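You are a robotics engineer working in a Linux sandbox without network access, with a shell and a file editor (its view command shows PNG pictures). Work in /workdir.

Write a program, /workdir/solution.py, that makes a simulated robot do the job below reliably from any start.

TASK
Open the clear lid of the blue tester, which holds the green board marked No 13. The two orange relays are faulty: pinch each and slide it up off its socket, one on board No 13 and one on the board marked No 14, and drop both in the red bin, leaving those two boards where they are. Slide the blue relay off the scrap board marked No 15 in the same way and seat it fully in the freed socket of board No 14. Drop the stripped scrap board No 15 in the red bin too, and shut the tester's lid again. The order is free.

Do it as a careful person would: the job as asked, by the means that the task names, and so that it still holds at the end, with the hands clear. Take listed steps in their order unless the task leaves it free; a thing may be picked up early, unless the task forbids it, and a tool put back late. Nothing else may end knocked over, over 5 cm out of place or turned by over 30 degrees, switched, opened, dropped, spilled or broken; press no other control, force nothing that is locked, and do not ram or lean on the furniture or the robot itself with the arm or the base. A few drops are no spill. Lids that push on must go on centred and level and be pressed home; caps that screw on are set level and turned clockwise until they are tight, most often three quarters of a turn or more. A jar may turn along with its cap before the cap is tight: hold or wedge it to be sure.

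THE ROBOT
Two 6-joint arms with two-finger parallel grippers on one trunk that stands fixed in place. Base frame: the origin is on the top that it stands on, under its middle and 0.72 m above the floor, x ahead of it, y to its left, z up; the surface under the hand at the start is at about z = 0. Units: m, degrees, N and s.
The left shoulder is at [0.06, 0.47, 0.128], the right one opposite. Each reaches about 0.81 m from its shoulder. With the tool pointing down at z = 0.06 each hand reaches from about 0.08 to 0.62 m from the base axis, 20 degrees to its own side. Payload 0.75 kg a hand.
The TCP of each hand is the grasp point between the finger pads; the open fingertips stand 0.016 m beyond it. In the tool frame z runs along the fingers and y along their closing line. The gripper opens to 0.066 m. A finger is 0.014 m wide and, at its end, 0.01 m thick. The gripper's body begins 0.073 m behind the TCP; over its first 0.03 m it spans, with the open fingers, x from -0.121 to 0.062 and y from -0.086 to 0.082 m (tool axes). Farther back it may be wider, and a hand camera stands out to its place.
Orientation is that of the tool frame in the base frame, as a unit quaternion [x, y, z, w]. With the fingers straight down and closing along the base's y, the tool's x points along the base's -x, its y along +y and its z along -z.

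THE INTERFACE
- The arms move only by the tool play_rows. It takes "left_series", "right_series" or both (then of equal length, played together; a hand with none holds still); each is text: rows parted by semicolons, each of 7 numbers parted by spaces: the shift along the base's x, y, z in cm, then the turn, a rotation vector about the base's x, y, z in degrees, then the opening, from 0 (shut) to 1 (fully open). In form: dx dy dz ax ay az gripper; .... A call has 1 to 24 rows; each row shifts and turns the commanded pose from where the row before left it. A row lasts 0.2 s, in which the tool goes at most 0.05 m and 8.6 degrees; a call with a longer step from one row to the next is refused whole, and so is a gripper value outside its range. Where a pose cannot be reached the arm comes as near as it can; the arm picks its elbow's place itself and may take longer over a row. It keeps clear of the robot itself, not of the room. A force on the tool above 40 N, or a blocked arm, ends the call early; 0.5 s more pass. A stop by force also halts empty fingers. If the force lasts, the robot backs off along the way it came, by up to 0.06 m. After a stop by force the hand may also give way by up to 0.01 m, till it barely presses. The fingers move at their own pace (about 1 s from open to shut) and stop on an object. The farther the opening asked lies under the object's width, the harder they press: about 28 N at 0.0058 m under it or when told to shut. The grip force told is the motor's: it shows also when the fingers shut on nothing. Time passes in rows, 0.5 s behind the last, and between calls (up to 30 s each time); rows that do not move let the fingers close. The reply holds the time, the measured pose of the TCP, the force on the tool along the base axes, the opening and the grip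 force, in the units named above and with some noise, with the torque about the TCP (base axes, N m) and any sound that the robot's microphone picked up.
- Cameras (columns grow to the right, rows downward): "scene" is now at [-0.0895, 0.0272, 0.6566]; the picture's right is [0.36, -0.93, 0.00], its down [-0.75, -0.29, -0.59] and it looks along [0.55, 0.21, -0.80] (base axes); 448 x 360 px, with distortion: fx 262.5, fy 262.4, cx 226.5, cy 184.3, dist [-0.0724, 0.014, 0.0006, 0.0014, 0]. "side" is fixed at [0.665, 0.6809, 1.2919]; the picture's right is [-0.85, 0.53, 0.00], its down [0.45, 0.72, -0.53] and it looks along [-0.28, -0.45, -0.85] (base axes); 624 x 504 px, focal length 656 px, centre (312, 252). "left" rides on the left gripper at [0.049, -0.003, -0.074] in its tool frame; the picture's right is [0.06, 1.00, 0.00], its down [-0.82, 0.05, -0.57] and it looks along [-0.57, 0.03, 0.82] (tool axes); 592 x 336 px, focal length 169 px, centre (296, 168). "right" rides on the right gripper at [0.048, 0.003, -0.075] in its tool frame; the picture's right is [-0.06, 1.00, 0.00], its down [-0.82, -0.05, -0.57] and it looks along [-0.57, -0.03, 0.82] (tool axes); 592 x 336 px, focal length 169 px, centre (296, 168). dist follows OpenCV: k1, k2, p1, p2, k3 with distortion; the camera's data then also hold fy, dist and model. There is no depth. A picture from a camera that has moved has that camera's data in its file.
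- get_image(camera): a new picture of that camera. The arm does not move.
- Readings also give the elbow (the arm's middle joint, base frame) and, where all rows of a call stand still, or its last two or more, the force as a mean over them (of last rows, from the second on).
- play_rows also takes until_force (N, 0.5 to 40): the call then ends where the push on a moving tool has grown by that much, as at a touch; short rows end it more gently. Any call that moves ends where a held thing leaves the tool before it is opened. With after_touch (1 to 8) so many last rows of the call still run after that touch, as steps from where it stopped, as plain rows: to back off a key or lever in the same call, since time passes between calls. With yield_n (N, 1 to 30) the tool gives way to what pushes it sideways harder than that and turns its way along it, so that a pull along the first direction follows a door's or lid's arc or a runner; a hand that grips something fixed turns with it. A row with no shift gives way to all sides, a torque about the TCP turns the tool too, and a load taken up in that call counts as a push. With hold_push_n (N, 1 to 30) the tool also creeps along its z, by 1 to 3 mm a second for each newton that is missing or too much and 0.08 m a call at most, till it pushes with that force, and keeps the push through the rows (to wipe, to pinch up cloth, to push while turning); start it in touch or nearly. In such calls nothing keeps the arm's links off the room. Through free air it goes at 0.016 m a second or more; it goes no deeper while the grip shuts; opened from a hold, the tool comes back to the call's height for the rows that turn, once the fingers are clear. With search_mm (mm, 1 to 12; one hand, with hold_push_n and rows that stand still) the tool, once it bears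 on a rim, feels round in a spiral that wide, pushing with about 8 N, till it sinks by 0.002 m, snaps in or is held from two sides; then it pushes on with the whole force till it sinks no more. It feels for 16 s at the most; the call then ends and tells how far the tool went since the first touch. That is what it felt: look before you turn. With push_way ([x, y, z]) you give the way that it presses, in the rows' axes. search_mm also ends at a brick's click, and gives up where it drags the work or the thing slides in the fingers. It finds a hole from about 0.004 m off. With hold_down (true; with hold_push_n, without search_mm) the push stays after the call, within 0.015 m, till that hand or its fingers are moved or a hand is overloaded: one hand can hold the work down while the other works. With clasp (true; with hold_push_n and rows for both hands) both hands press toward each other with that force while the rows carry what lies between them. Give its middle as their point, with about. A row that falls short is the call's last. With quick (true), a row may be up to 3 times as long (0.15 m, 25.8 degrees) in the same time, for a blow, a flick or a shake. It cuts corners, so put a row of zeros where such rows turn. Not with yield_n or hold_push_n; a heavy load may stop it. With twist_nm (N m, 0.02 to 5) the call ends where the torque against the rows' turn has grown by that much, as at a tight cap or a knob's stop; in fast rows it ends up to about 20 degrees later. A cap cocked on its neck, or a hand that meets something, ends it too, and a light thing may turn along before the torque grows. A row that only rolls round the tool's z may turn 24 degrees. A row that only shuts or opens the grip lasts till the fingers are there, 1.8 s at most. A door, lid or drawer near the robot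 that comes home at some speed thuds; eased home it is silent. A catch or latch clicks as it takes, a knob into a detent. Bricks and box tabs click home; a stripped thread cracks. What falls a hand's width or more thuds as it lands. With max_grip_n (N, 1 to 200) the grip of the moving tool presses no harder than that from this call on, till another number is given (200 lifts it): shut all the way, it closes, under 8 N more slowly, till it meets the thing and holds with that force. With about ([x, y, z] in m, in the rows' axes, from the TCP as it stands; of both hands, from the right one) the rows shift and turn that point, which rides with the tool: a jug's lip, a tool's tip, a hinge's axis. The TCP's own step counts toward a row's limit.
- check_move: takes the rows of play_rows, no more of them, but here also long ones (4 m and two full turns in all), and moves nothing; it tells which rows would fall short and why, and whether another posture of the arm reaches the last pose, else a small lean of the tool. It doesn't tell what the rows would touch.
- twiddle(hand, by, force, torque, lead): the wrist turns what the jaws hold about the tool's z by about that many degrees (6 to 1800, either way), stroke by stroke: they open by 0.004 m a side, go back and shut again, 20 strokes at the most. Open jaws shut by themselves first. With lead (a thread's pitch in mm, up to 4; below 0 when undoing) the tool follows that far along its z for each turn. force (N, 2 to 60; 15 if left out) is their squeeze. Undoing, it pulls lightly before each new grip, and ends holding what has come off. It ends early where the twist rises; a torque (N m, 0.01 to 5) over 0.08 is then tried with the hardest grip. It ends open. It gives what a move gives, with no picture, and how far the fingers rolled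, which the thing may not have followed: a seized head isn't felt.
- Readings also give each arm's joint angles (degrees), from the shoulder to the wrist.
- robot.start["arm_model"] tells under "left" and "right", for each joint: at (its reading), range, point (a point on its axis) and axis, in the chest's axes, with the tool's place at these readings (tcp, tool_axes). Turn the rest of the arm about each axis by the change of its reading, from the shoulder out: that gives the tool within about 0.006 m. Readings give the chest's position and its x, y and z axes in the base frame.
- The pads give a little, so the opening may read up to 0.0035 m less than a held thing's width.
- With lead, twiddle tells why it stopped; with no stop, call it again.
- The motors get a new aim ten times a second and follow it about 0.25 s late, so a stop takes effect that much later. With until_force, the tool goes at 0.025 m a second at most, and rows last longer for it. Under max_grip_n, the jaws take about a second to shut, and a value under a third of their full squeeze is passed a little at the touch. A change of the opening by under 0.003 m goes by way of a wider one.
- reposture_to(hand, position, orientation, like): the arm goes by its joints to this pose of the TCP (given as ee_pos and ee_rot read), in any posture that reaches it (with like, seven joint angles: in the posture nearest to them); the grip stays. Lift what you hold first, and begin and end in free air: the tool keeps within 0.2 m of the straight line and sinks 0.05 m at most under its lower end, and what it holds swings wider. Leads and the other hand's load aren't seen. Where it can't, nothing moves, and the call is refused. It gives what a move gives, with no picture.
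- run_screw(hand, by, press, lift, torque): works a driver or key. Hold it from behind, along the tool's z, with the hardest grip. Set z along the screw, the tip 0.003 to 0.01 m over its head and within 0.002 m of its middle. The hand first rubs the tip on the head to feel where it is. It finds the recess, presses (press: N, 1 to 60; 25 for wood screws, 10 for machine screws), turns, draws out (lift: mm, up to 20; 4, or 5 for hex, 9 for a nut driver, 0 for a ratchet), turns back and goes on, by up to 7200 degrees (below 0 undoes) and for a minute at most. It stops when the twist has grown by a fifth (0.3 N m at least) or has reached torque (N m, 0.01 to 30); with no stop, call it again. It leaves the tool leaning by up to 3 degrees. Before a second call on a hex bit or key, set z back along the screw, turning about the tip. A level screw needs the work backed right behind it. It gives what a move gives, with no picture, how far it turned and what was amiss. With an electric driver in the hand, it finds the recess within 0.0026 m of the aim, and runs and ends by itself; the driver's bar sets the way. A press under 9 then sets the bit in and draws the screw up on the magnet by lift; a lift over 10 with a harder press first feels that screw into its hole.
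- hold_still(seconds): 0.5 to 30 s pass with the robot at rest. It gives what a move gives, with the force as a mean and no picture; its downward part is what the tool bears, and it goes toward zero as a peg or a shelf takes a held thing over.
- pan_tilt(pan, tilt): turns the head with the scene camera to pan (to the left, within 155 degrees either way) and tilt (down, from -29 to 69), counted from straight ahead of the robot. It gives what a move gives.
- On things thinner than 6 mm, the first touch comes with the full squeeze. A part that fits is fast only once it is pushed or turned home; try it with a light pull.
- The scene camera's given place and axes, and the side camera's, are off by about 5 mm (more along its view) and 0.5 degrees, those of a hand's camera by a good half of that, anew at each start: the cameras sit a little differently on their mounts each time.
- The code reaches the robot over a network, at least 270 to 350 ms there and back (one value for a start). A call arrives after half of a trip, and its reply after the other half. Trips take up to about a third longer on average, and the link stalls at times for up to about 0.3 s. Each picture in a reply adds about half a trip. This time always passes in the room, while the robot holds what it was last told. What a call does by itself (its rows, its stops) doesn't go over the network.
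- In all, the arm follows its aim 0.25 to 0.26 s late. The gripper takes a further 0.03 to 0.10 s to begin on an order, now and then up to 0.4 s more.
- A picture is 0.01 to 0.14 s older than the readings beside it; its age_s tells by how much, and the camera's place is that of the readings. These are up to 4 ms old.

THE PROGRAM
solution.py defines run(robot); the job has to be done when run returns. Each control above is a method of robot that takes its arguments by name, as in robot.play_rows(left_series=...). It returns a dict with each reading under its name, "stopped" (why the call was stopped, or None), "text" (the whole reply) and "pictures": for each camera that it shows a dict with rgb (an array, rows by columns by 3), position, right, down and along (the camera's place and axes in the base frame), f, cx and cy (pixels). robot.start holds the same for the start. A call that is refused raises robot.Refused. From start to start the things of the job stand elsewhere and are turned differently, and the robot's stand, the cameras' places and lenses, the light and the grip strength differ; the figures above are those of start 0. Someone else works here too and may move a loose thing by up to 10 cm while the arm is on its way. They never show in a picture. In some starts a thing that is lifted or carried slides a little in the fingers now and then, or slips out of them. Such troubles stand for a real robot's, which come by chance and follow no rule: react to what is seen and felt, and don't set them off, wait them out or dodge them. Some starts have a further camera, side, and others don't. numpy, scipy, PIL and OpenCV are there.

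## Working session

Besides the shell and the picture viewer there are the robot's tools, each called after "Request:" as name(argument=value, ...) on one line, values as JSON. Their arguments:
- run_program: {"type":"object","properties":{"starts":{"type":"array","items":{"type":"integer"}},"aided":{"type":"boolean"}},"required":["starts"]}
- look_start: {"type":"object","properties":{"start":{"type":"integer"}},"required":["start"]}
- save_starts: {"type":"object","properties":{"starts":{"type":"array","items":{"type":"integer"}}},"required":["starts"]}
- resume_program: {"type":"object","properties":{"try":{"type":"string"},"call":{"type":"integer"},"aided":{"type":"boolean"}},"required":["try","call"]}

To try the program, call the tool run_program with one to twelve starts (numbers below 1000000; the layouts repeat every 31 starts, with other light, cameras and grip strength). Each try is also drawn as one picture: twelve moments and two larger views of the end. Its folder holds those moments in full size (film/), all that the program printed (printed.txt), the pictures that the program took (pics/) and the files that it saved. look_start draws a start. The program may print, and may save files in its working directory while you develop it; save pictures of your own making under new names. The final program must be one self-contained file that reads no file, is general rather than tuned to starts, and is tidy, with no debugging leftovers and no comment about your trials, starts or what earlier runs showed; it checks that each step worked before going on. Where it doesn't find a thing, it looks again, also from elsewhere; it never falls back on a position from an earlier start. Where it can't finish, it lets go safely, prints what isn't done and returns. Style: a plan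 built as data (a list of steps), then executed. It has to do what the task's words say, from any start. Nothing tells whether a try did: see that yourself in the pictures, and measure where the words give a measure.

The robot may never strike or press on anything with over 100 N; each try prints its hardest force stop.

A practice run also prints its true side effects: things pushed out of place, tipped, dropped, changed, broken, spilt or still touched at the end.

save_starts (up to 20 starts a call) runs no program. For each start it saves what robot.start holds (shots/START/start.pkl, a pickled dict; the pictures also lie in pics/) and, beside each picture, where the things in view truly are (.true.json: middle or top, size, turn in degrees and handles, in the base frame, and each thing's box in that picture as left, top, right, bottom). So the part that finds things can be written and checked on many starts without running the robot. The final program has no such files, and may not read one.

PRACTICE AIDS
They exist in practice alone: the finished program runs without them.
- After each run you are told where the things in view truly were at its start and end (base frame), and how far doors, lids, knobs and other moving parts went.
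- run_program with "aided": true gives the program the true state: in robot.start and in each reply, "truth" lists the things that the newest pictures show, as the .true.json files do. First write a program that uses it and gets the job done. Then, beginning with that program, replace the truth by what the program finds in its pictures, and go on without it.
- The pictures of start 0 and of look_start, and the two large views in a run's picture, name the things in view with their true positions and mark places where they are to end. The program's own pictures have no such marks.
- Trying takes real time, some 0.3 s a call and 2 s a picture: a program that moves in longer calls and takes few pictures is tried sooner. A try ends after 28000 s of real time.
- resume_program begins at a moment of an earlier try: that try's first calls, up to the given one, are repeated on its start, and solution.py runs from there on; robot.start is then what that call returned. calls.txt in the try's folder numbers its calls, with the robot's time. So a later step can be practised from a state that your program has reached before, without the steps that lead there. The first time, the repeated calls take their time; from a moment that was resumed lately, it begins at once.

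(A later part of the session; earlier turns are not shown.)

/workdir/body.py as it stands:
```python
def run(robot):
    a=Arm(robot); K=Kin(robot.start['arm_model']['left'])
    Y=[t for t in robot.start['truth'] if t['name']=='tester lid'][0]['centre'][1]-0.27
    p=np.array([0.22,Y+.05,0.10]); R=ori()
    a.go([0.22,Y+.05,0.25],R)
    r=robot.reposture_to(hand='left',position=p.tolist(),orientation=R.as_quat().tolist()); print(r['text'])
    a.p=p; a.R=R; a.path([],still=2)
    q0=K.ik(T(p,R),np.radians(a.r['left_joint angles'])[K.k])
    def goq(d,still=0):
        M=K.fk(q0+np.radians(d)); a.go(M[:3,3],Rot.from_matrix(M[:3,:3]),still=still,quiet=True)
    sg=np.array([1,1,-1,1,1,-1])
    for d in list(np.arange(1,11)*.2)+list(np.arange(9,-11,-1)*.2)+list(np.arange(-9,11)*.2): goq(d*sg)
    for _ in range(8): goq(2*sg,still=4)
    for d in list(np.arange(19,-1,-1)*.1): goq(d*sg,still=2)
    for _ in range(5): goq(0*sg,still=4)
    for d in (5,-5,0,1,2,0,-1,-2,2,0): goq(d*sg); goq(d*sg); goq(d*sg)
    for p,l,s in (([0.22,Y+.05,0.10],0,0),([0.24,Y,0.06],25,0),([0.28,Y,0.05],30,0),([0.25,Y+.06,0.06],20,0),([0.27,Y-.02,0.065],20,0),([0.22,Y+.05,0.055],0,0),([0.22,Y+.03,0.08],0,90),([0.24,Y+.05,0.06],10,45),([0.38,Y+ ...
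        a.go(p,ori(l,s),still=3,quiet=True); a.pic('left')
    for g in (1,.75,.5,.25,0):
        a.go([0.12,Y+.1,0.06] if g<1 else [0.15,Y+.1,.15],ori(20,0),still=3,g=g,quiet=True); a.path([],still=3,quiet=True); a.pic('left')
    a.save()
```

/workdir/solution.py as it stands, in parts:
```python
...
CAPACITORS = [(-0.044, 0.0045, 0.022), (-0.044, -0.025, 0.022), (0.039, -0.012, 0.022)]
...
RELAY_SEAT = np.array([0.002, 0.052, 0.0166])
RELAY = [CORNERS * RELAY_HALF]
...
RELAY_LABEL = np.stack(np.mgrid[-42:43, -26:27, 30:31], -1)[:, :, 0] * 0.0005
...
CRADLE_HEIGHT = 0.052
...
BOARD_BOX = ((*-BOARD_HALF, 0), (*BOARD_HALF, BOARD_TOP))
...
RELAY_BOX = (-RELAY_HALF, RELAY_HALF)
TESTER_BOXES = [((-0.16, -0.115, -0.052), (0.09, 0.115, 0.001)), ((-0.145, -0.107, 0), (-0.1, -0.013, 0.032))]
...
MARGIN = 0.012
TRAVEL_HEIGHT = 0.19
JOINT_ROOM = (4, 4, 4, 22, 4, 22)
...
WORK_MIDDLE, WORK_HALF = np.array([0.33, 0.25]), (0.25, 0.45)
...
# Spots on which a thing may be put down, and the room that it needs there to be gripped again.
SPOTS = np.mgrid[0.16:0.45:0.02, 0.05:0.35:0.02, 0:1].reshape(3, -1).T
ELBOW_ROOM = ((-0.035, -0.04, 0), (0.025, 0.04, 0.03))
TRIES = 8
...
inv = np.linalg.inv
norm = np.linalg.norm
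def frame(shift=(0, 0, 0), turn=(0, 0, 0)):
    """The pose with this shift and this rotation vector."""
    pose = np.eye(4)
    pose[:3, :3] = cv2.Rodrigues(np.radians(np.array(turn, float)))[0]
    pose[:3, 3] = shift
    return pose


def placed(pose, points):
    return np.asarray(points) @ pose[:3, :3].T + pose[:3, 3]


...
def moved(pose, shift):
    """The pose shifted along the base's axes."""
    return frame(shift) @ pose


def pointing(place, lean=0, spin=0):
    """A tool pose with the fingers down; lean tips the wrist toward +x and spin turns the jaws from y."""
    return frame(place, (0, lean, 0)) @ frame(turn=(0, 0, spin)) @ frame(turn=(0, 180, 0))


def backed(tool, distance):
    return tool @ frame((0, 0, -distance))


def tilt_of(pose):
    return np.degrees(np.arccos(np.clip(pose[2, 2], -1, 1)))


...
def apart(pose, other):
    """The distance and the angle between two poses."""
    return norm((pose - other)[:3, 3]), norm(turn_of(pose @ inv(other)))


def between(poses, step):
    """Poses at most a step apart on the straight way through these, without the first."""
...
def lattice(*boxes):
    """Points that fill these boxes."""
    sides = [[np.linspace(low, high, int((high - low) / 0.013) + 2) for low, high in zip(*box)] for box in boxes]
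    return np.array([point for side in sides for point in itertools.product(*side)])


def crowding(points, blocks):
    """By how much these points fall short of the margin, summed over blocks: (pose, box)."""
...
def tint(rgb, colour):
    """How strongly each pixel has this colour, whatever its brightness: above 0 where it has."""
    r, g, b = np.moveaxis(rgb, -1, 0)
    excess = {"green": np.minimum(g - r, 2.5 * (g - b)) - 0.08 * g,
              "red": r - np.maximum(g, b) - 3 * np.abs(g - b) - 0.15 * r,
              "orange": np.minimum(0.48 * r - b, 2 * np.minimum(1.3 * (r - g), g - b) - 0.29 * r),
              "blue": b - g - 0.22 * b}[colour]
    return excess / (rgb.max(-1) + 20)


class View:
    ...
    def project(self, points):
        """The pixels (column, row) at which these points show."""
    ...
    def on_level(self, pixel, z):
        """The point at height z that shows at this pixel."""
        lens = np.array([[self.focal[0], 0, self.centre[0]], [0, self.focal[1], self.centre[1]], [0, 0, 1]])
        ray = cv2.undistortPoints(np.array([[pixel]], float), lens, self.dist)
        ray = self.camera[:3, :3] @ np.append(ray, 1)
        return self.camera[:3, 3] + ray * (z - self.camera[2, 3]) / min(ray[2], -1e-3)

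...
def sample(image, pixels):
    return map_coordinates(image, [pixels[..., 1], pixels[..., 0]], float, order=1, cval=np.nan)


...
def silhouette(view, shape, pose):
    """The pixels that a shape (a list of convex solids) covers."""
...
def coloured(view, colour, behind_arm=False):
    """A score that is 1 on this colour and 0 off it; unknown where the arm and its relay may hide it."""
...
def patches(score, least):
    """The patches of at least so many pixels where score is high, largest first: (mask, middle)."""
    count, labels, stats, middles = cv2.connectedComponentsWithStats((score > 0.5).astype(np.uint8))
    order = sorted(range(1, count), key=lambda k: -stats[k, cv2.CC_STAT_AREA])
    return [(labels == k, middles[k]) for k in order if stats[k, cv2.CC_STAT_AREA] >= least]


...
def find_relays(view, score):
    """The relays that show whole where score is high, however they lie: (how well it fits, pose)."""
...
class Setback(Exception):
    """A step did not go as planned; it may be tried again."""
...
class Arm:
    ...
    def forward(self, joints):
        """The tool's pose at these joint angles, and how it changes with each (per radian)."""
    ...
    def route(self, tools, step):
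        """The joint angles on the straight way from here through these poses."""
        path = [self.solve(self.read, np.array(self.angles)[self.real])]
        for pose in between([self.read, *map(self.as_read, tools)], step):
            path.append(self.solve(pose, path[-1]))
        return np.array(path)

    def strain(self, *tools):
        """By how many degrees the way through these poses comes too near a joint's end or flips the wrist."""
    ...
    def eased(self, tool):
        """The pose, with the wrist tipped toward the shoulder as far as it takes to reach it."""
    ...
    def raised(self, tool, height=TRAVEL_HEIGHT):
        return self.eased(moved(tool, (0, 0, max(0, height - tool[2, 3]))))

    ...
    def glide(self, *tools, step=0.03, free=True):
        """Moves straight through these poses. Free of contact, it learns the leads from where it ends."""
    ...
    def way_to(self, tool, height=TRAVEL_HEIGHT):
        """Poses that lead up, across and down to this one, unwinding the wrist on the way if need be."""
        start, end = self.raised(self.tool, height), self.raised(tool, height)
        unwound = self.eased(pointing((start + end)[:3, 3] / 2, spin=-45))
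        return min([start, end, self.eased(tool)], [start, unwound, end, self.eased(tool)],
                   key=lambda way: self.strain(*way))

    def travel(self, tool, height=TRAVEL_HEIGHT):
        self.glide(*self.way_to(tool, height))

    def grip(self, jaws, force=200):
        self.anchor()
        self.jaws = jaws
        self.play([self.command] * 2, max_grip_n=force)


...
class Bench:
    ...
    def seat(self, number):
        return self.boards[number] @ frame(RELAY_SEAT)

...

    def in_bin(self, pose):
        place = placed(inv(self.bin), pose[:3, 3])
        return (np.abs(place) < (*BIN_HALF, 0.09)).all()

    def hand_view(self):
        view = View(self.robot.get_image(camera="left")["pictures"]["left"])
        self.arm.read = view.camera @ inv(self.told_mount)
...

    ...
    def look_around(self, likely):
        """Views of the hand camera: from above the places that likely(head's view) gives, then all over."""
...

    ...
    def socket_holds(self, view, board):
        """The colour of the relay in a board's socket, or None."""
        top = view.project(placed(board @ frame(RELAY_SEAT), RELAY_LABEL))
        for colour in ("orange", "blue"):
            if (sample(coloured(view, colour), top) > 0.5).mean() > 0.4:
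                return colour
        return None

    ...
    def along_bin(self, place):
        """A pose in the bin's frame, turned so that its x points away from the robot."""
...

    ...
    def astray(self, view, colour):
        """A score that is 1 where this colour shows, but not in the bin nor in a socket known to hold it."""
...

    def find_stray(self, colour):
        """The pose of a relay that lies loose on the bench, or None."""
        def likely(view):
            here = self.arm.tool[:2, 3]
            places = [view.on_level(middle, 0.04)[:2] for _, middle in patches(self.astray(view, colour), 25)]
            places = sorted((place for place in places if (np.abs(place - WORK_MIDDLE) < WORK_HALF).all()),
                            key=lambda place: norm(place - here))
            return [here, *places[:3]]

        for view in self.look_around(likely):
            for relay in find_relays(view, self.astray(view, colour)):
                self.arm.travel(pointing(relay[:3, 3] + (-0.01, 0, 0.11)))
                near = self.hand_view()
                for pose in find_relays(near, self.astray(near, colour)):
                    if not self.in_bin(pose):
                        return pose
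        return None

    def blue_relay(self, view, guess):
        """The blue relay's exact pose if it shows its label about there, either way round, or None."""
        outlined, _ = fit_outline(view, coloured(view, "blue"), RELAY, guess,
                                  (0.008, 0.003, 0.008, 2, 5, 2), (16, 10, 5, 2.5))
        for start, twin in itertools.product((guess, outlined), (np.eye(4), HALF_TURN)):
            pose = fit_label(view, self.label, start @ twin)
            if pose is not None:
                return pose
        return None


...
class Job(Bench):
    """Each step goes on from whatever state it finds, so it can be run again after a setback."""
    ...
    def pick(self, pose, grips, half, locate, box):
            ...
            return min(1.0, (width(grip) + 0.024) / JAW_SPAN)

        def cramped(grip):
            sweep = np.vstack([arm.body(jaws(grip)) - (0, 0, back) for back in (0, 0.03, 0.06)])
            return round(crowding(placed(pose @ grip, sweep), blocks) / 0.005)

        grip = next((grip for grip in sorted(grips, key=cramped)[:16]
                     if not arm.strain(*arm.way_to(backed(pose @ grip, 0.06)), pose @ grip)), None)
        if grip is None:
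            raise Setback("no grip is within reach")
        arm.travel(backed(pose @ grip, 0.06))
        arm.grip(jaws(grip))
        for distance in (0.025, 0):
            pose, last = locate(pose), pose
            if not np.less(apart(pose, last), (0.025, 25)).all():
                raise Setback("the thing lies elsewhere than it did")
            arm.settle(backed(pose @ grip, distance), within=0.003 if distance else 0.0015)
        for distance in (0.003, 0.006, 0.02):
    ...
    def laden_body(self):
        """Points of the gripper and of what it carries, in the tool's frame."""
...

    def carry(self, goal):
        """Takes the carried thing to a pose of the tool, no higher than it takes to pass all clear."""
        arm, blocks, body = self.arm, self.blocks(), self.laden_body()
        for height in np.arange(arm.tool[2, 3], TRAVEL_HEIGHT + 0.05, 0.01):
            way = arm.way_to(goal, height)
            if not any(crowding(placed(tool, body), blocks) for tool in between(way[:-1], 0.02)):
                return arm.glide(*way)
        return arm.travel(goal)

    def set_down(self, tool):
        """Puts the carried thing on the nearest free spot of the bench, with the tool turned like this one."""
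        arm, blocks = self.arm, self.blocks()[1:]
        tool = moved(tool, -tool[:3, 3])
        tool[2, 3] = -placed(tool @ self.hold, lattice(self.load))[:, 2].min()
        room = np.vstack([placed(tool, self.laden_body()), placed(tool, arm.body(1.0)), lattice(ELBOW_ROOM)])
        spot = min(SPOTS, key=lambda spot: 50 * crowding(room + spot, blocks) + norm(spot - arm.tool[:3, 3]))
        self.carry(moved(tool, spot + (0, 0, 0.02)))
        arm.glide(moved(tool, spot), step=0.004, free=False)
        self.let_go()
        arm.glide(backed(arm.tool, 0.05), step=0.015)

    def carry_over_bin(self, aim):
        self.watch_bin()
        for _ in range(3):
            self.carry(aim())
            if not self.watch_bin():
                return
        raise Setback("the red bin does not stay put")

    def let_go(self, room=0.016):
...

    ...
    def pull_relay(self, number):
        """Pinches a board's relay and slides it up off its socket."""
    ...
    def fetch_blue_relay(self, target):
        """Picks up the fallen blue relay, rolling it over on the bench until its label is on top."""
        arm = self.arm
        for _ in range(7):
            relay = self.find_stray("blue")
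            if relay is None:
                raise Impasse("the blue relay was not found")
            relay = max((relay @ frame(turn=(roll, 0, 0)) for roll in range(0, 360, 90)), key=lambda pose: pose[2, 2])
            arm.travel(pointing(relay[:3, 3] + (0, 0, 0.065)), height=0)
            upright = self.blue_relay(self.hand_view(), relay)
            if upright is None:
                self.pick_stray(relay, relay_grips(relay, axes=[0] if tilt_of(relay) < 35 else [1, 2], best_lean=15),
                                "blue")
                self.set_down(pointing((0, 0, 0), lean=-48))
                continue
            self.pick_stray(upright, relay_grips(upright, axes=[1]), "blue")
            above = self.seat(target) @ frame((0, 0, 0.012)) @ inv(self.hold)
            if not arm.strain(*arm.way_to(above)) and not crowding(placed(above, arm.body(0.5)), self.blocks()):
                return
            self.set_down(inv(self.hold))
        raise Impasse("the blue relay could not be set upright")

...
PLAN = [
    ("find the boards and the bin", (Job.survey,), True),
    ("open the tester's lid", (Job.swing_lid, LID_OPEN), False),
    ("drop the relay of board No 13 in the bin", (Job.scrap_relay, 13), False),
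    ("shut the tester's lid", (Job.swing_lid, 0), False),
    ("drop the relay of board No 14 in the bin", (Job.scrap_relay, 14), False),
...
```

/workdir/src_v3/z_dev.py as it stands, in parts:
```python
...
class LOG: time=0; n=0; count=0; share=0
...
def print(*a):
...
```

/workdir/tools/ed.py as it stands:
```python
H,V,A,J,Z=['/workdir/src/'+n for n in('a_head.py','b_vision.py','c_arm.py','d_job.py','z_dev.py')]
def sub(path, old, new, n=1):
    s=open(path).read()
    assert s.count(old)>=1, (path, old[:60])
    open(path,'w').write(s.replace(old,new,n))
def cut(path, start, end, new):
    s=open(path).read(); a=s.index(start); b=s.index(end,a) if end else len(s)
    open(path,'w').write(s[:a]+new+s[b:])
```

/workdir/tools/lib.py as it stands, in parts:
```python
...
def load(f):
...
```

View /workdir/view/a.png

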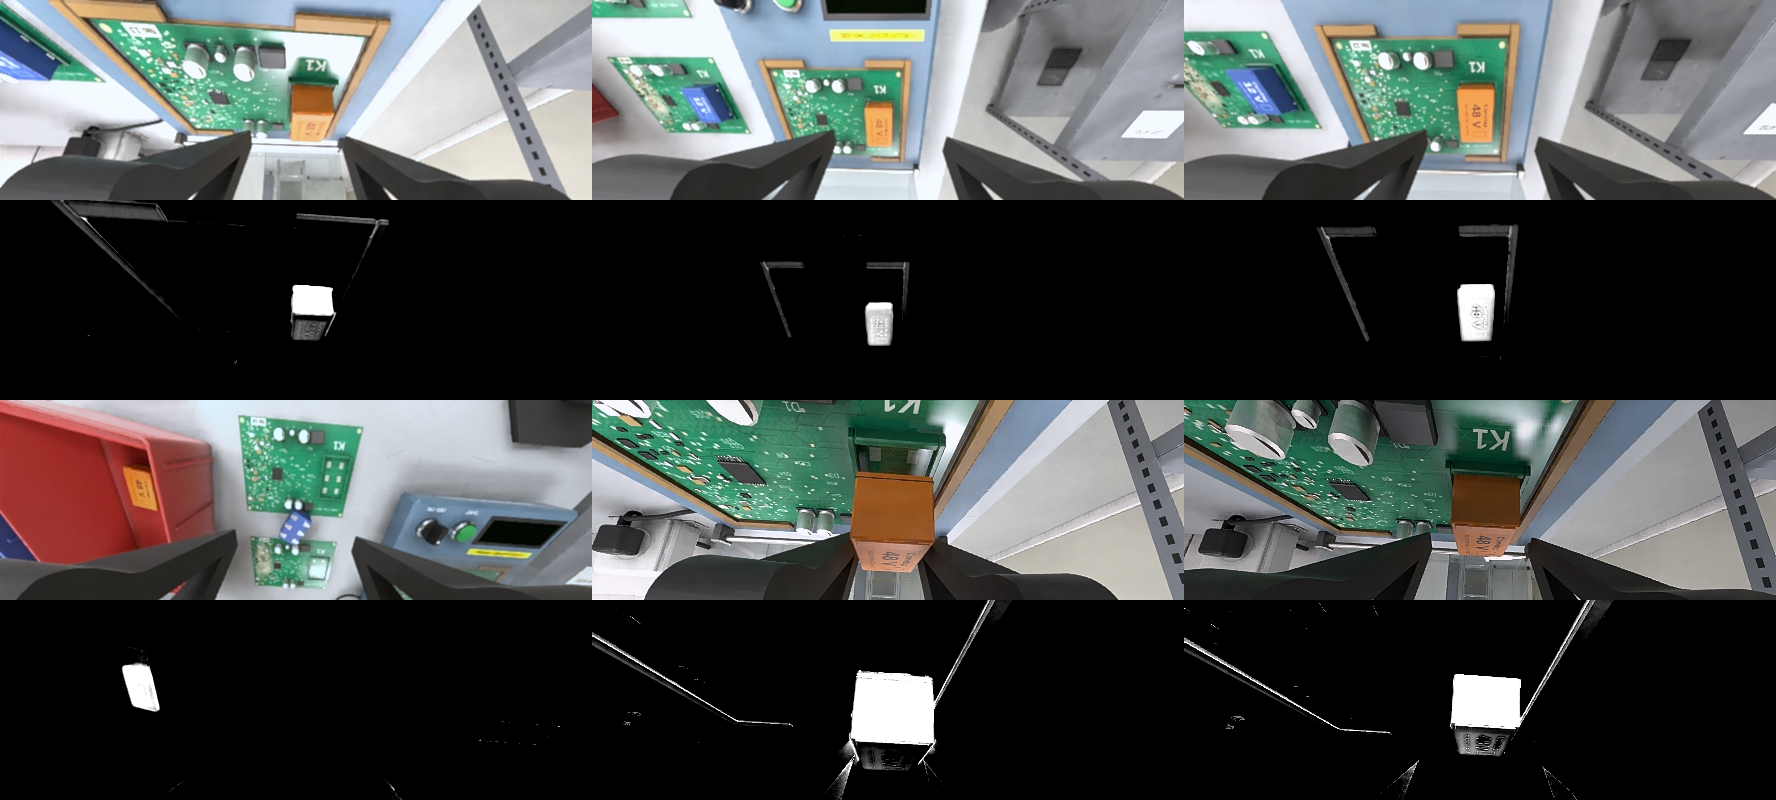

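```bash
cd /workdir; cat > /tmp/e2.py <<'E'
from ed import *
sub(V,'''np.minimum(0.48 * r - b, 2 * np.minimum(1.3 * (r - g), g - b) - 0.29 * r),''','''np.minimum(np.maximum(0.48 * r - b, 0.71 * r - g), 3 * np.minimum(r - g, g - b) - 0.33 * r),''')
sub(J,'''        top = view.project(placed(board @ frame(RELAY_SEAT), RELAY_LABEL))
        for colour in ("orange", "blue"):
            if (sample(coloured(view, colour), top) > 0.5).mean() > 0.4:
''','''        mask = silhouette(view, RELAY, board @ frame(RELAY_SEAT)) > 0
        for colour in ("orange", "blue"):
            if (tint(view.rgb[mask], colour) > 0).sum() > 0.25 * mask.sum():
''')
sub(J,'''    def in_bin(self, pose):''','''    def cleared(self, tool, body):
        """A pose of the tool, raised until these points in its frame are clear of everything."""
        blocks = self.blocks()
        poses = (self.arm.eased(moved(tool, (0, 0, lift))) for lift in np.arange(0, 0.3, 0.005))
        return next((pose for pose in poses if not crowding(placed(pose, body), blocks)), self.arm.raised(tool))

    def in_bin(self, pose):''')
cut(J,'    def find_stray(','    def blue_relay(','''    def loose_relays(self, view, colour, slack):
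        """The relays that seem to lie on the bench, or an orange one on the tester; the best fits first."""
        for _, pose in sorted(find_relays(view, self.astray(view, colour)), key=lambda fit: -fit[0]):
            low, high = TESTER_BOXES[0]
            place = placed(inv(self.boards[13]), pose[:3, 3])
            on_tester = colour == "orange" and (np.less(low, place) & np.less(place, high))[:2].all()
            if abs(pose[2, 3] - CRADLE_HEIGHT * on_tester - 0.022) < slack and not self.in_bin(pose):
                yield pose

    def view_from_above(self, thing, height):
        above = self.cleared(pointing(thing[:3, 3] + (-0.005, 0, height)), self.arm.body(1.0))
        self.arm.travel(above, height=0 if apart(above, self.arm.tool)[0] < 0.05 else TRAVEL_HEIGHT)
        return self.hand_view()

    def find_stray(self, colour):
        """The pose of a relay that lies loose, or None."""
        def likely(view):
            here = self.arm.tool[:2, 3]
            places = [view.on_level(middle, 0.04)[:2] for _, middle in patches(self.astray(view, colour), 25)]
            places = sorted((place for place in places if (np.abs(place - WORK_MIDDLE) < WORK_HALF).all()),
                            key=lambda place: norm(place - here))
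            return [here, *places[:3]]

        self.arm.grip(1.0)
        for view in self.look_around(likely):
            tried = []
            for relay in self.loose_relays(view, colour, 0.04):
                if all(apart(relay, other)[0] > 0.04 for other in tried):
                    tried.append(relay)
                    for pose in self.loose_relays(self.view_from_above(relay, 0.11), colour, 0.02):
                        return pose
        return None

''')
cut(J,'    def carry(self, goal):','    def carry_over_bin(','''    def carry(self, goal):
        """Takes the carried thing to a pose of the tool, low over the bench and over what stands on it."""
        arm, body, low = self.arm, self.laden_body(), min(goal[2, 3], CARRY_HEIGHT)
        way = [moved(tool, (0, 0, low - tool[2, 3])) for tool in (arm.tool, *arm.way_to(goal, 0)[1:])]
        way = [way[0], *between(way, 0.02)]
        lifts = np.array([self.cleared(tool, body)[2, 3] - low for tool in way])
        ramps = 0.025 * (np.abs(np.arange(len(way)) - np.arange(len(way))[:, None]) - 1).clip(0)
        way = [arm.eased(moved(tool, (0, 0, lift))) for tool, lift in zip(way, (lifts - ramps).max(1))]
        way.append(arm.eased(goal))
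        arm.glide(*(arm.way_to(goal) if arm.strain(*way) else way))

    def set_down(self, tool):
        """Puts the carried thing on the nearest spot with room to grip it again, the tool turned like this one."""
        arm, blocks = self.arm, self.blocks()[1:]
        tool = moved(tool, -tool[:3, 3])
        tool[2, 3] = -placed(tool @ self.hold, lattice(self.load))[:, 2].min()
        room = np.vstack([placed(tool, self.laden_body()), placed(tool, arm.body(1.0)), lattice(ELBOW_ROOM),
                          placed(pointing((0.01, 0, 0.03), lean=15), arm.body(1.0))])
        spot = min(SPOTS, key=lambda spot: 50 * crowding(room + spot, blocks) + norm(spot - arm.tool[:3, 3]))
        self.carry(moved(tool, spot + (0, 0, 0.02)))
        arm.glide(moved(tool, spot), step=0.004, free=False)
        self.let_go()
        arm.glide(backed(arm.tool, 0.05), step=0.015)

''')
sub(J,'''        if grip is None:
            raise Setback("no grip is within reach")''','''        if grip is None or cramped(grip) > 8:
            raise Setback("there is no room or reach for a grip")''')
sub(J,'''        for _ in range(7):
            relay = self.find_stray("blue")''','''        for _ in range(8):
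            relay = self.find_stray("blue")''')
sub(J,'''            arm.travel(pointing(relay[:3, 3] + (0, 0, 0.065)), height=0)
            upright = self.blue_relay(self.hand_view(), relay)
''','''            upright = self.blue_relay(self.view_from_above(relay, 0.065), relay)
''')
sub(H,'TRAVEL_HEIGHT = 0.19','TRAVEL_HEIGHT, CARRY_HEIGHT = 0.19, 0.075')
sub(H,'SPOTS = np.mgrid[0.16:0.45:0.02, 0.05:0.35:0.02, 0:1]','SPOTS = np.mgrid[0.14:0.45:0.02, 0.05:0.35:0.015, 0:1]')
E
tools/py /tmp/e2.py
cat > src/z_drop.py <<'E'

# deliberate releases, for testing the recovery
MODE='@MODE@'
if MODE=='blue': TRIES=14; PLAN=[p for p in PLAN if 'lid' not in p[0] and 'No 13' not in p[0] and 'board No 15' not in p[0]]
if MODE=='board': TRIES=14; PLAN=[p for p in PLAN if 'find' in p[0] or 'drop board' in p[0]]; _sv=Job.survey
if MODE=='orange': TRIES=14; PLAN=PLAN[:5]
_carry=Job.carry
class DR: left={}; rng=None
def truth(job,name):
    t=job.robot.get_image(camera='scene').get('truth') or []
    return ' '.join(f"{x['centre']}{x.get('yaw')}/{x.get('tilt','')}" for x in t if x['name']==name and -0.2<x['centre'][1] and x['centre'][1:] not in([0.422,0.069],[0.472,0.069],[0.522,0.069]) and not (name!='relay' and x['centre'][2]==0.062))
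def carry(job,goal):
    import sys
    caller=sys._getframe(1).f_code.co_name; arm=job.arm
    if DR.rng is None: DR.rng=np.random.default_rng(int(abs(job.bin[0,3])*1e7)+@SEED@)
    r=DR.rng
    key=(caller,job.load is BOARD_BOX,job.binned>0)
    left=DR.left.setdefault(key,{'all':1,'orange':2*(caller=='carry_over_bin'),'blue':2*(caller=='move_relay'),'board':3*key[1]}[MODE])
    if not left or caller=='set_down': return _carry(job,goal)
    f=r.uniform(0,1)
    if MODE=='blue':
        p=job.seat(14)[:3,3]+(0.16*f,r.uniform(-0.01,0.02),r.uniform(0.035,0.06))
        arm.travel(pointing(p,lean=r.uniform(-40,25),spin=r.uniform(-60,60)),0.12)
    else:
        if caller=='carry_over_bin': f*=0.8
        g=arm.glide; arm.glide=lambda *w:g(*w[:1+int(f*len(w))])
        try: _carry(job,goal)
        finally: del arm.glide
    DR.left[key]-=1; job.let_go(0.008); job.robot.hold_still(seconds=1)
    builtins.print(f"#{LOG.n} REL {f:.2f} z{arm.tool[2,3]:.2f}",truth(job,'circuit board' if key[1] else 'relay'))
    raise Setback('test')
Job.carry=carry
if MODE=='board':
    def strip(job):
        job.pull_relay(15); job.carry_over_bin(lambda: job.along_bin((0,0,0))@pointing((0,0,0.19))); job.let_go(0.012)
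    PLAN.insert(1,('strip',(strip,),True))
E
cat > tools/bd.sh <<'E'
#!/bin/bash
cd /workdir; tools/build.sh src/z_dev.py; sed "s/@MODE@/$1/; s/@SEED@/${2:-0}/" src/z_drop.py >> solution.py
E
tools/bd.sh orange; cat > /tmp/c7.py <<'E'
from lib import *
import pickle,time
class R: pass
R.start=pickle.load(open('/workdir/shots/19/start.pkl','rb'))
j=Job(R); Y=0.15
j.boards={13:frame((0.39,Y+0.27,0.052)),14:frame((0.22,Y,0)),15:frame((0.38,Y,0))}; j.bin=frame((0.293,-0.057,0),(0,0,180)); j.lid=83
def go(tool,thing,box,goal):
    a=j.arm; q=a.route([a.raised(tool),tool],0.03)[-1]; a.read=a.forward(q)[0]; ang=np.array(a.angles); ang[a.real]=q; a.angles=list(ang); a.opening=0.03
    j.hold=inv(tool)@thing; j.load=box
    a.glide=lambda *w:print(len(w),' '.join('%.0f,%.0f,%.0f/%.0f'%(*(1000*p[:3,3]),180-tilt_of(p)) for p in w))
    t=time.time(); j.carry(goal(j.hold)); print('%.1fs'%(time.time()-t))
up=lambda p:moved(p,(0,0,0.018))
s=j.seat(13); del j.sockets[13]; go(up(pointing(s[:3,3]+(0.005,0,0.014),lean=-38)),up(s),RELAY_BOX,lambda h:j.along_bin((-0.045,0,0))@pointing((0,0,0.19)))
j.lid=0
s=j.seat(14); del j.sockets[14]; go(up(pointing(s[:3,3]+(0.004,0,0.013))),up(s),RELAY_BOX,lambda h:j.along_bin((0.015,0,0))@pointing((0,0,0.19)))
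s=j.seat(15); del j.sockets[15]; go(up(pointing(s[:3,3]+(0.004,0,0.013))),up(s),RELAY_BOX,lambda h:up(j.seat(14))@inv(h))
j.sockets[14]='blue'; s=j.boards[15]; go(up(s@pointing(CAPACITORS[0],spin=90)),up(s),BOARD_BOX,lambda h:j.along_bin((-0.01,0,0.17))@frame(turn=(0,0,-90))@inv(h))
E
tools/py /tmp/c7.py
```

```text
31 397,472,125/38 392,453,125/37 386,434,120/36 381,415,125/34 376,396,125/33 370,378,125/32 365,359,120/31 360,340,120/29 354,321,120/28 349,302,100/27 344,283,100/26 338,264,100/25 333,245,90/24 328,226,90/22 322,207,75/21 317,189,75/20 312,170,75/19 307,151,75/18 301,132,90/17 296,113,115/16 291,94,140/15 285,75,165/14 280,56,185/13 275,37,190/12 269,19,190/12 264,-0,190/11 259,-19,190/11 253,-38,190/10 248,-57,190/10 248,-57,190/10 248,-57,190/10
1.7s
17 226,202,75/0 232,184,75/1 238,165,75/2 244,147,80/3 249,128,105/5 255,110,130/6 261,91,155/7 267,73,180/8 273,54,180/9 279,36,185/10 285,17,185/11 290,-1,185/13 296,-20,185/14 302,-38,185/15 308,-57,185/16 308,-57,185/16 308,-57,190/16
1.0s
11 386,202,48/0 366,202,48/0 346,202,48/0 326,202,48/0 306,202,48/0 286,202,48/0 266,202,48/0 246,202,48/0 226,202,48/0 226,202,48/0 226,202,48/0
0.2s
26 336,155,125/0 334,147,150/0 332,140,175/0 330,133,175/1 328,125,175/1 325,118,175/1 323,111,175/1 321,104,175/1 319,96,175/2 317,89,175/2 315,82,175/2 313,74,175/2 311,67,175/2 309,60,175/2 306,53,175/3 304,45,175/3 302,38,175/3 300,31,175/3 298,23,175/3 296,16,175/3 294,9,175/4 292,2,175/4 290,-6,175/4 288,-13,175/4 288,-13,175/4 288,-13,192/4
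2.7s
```

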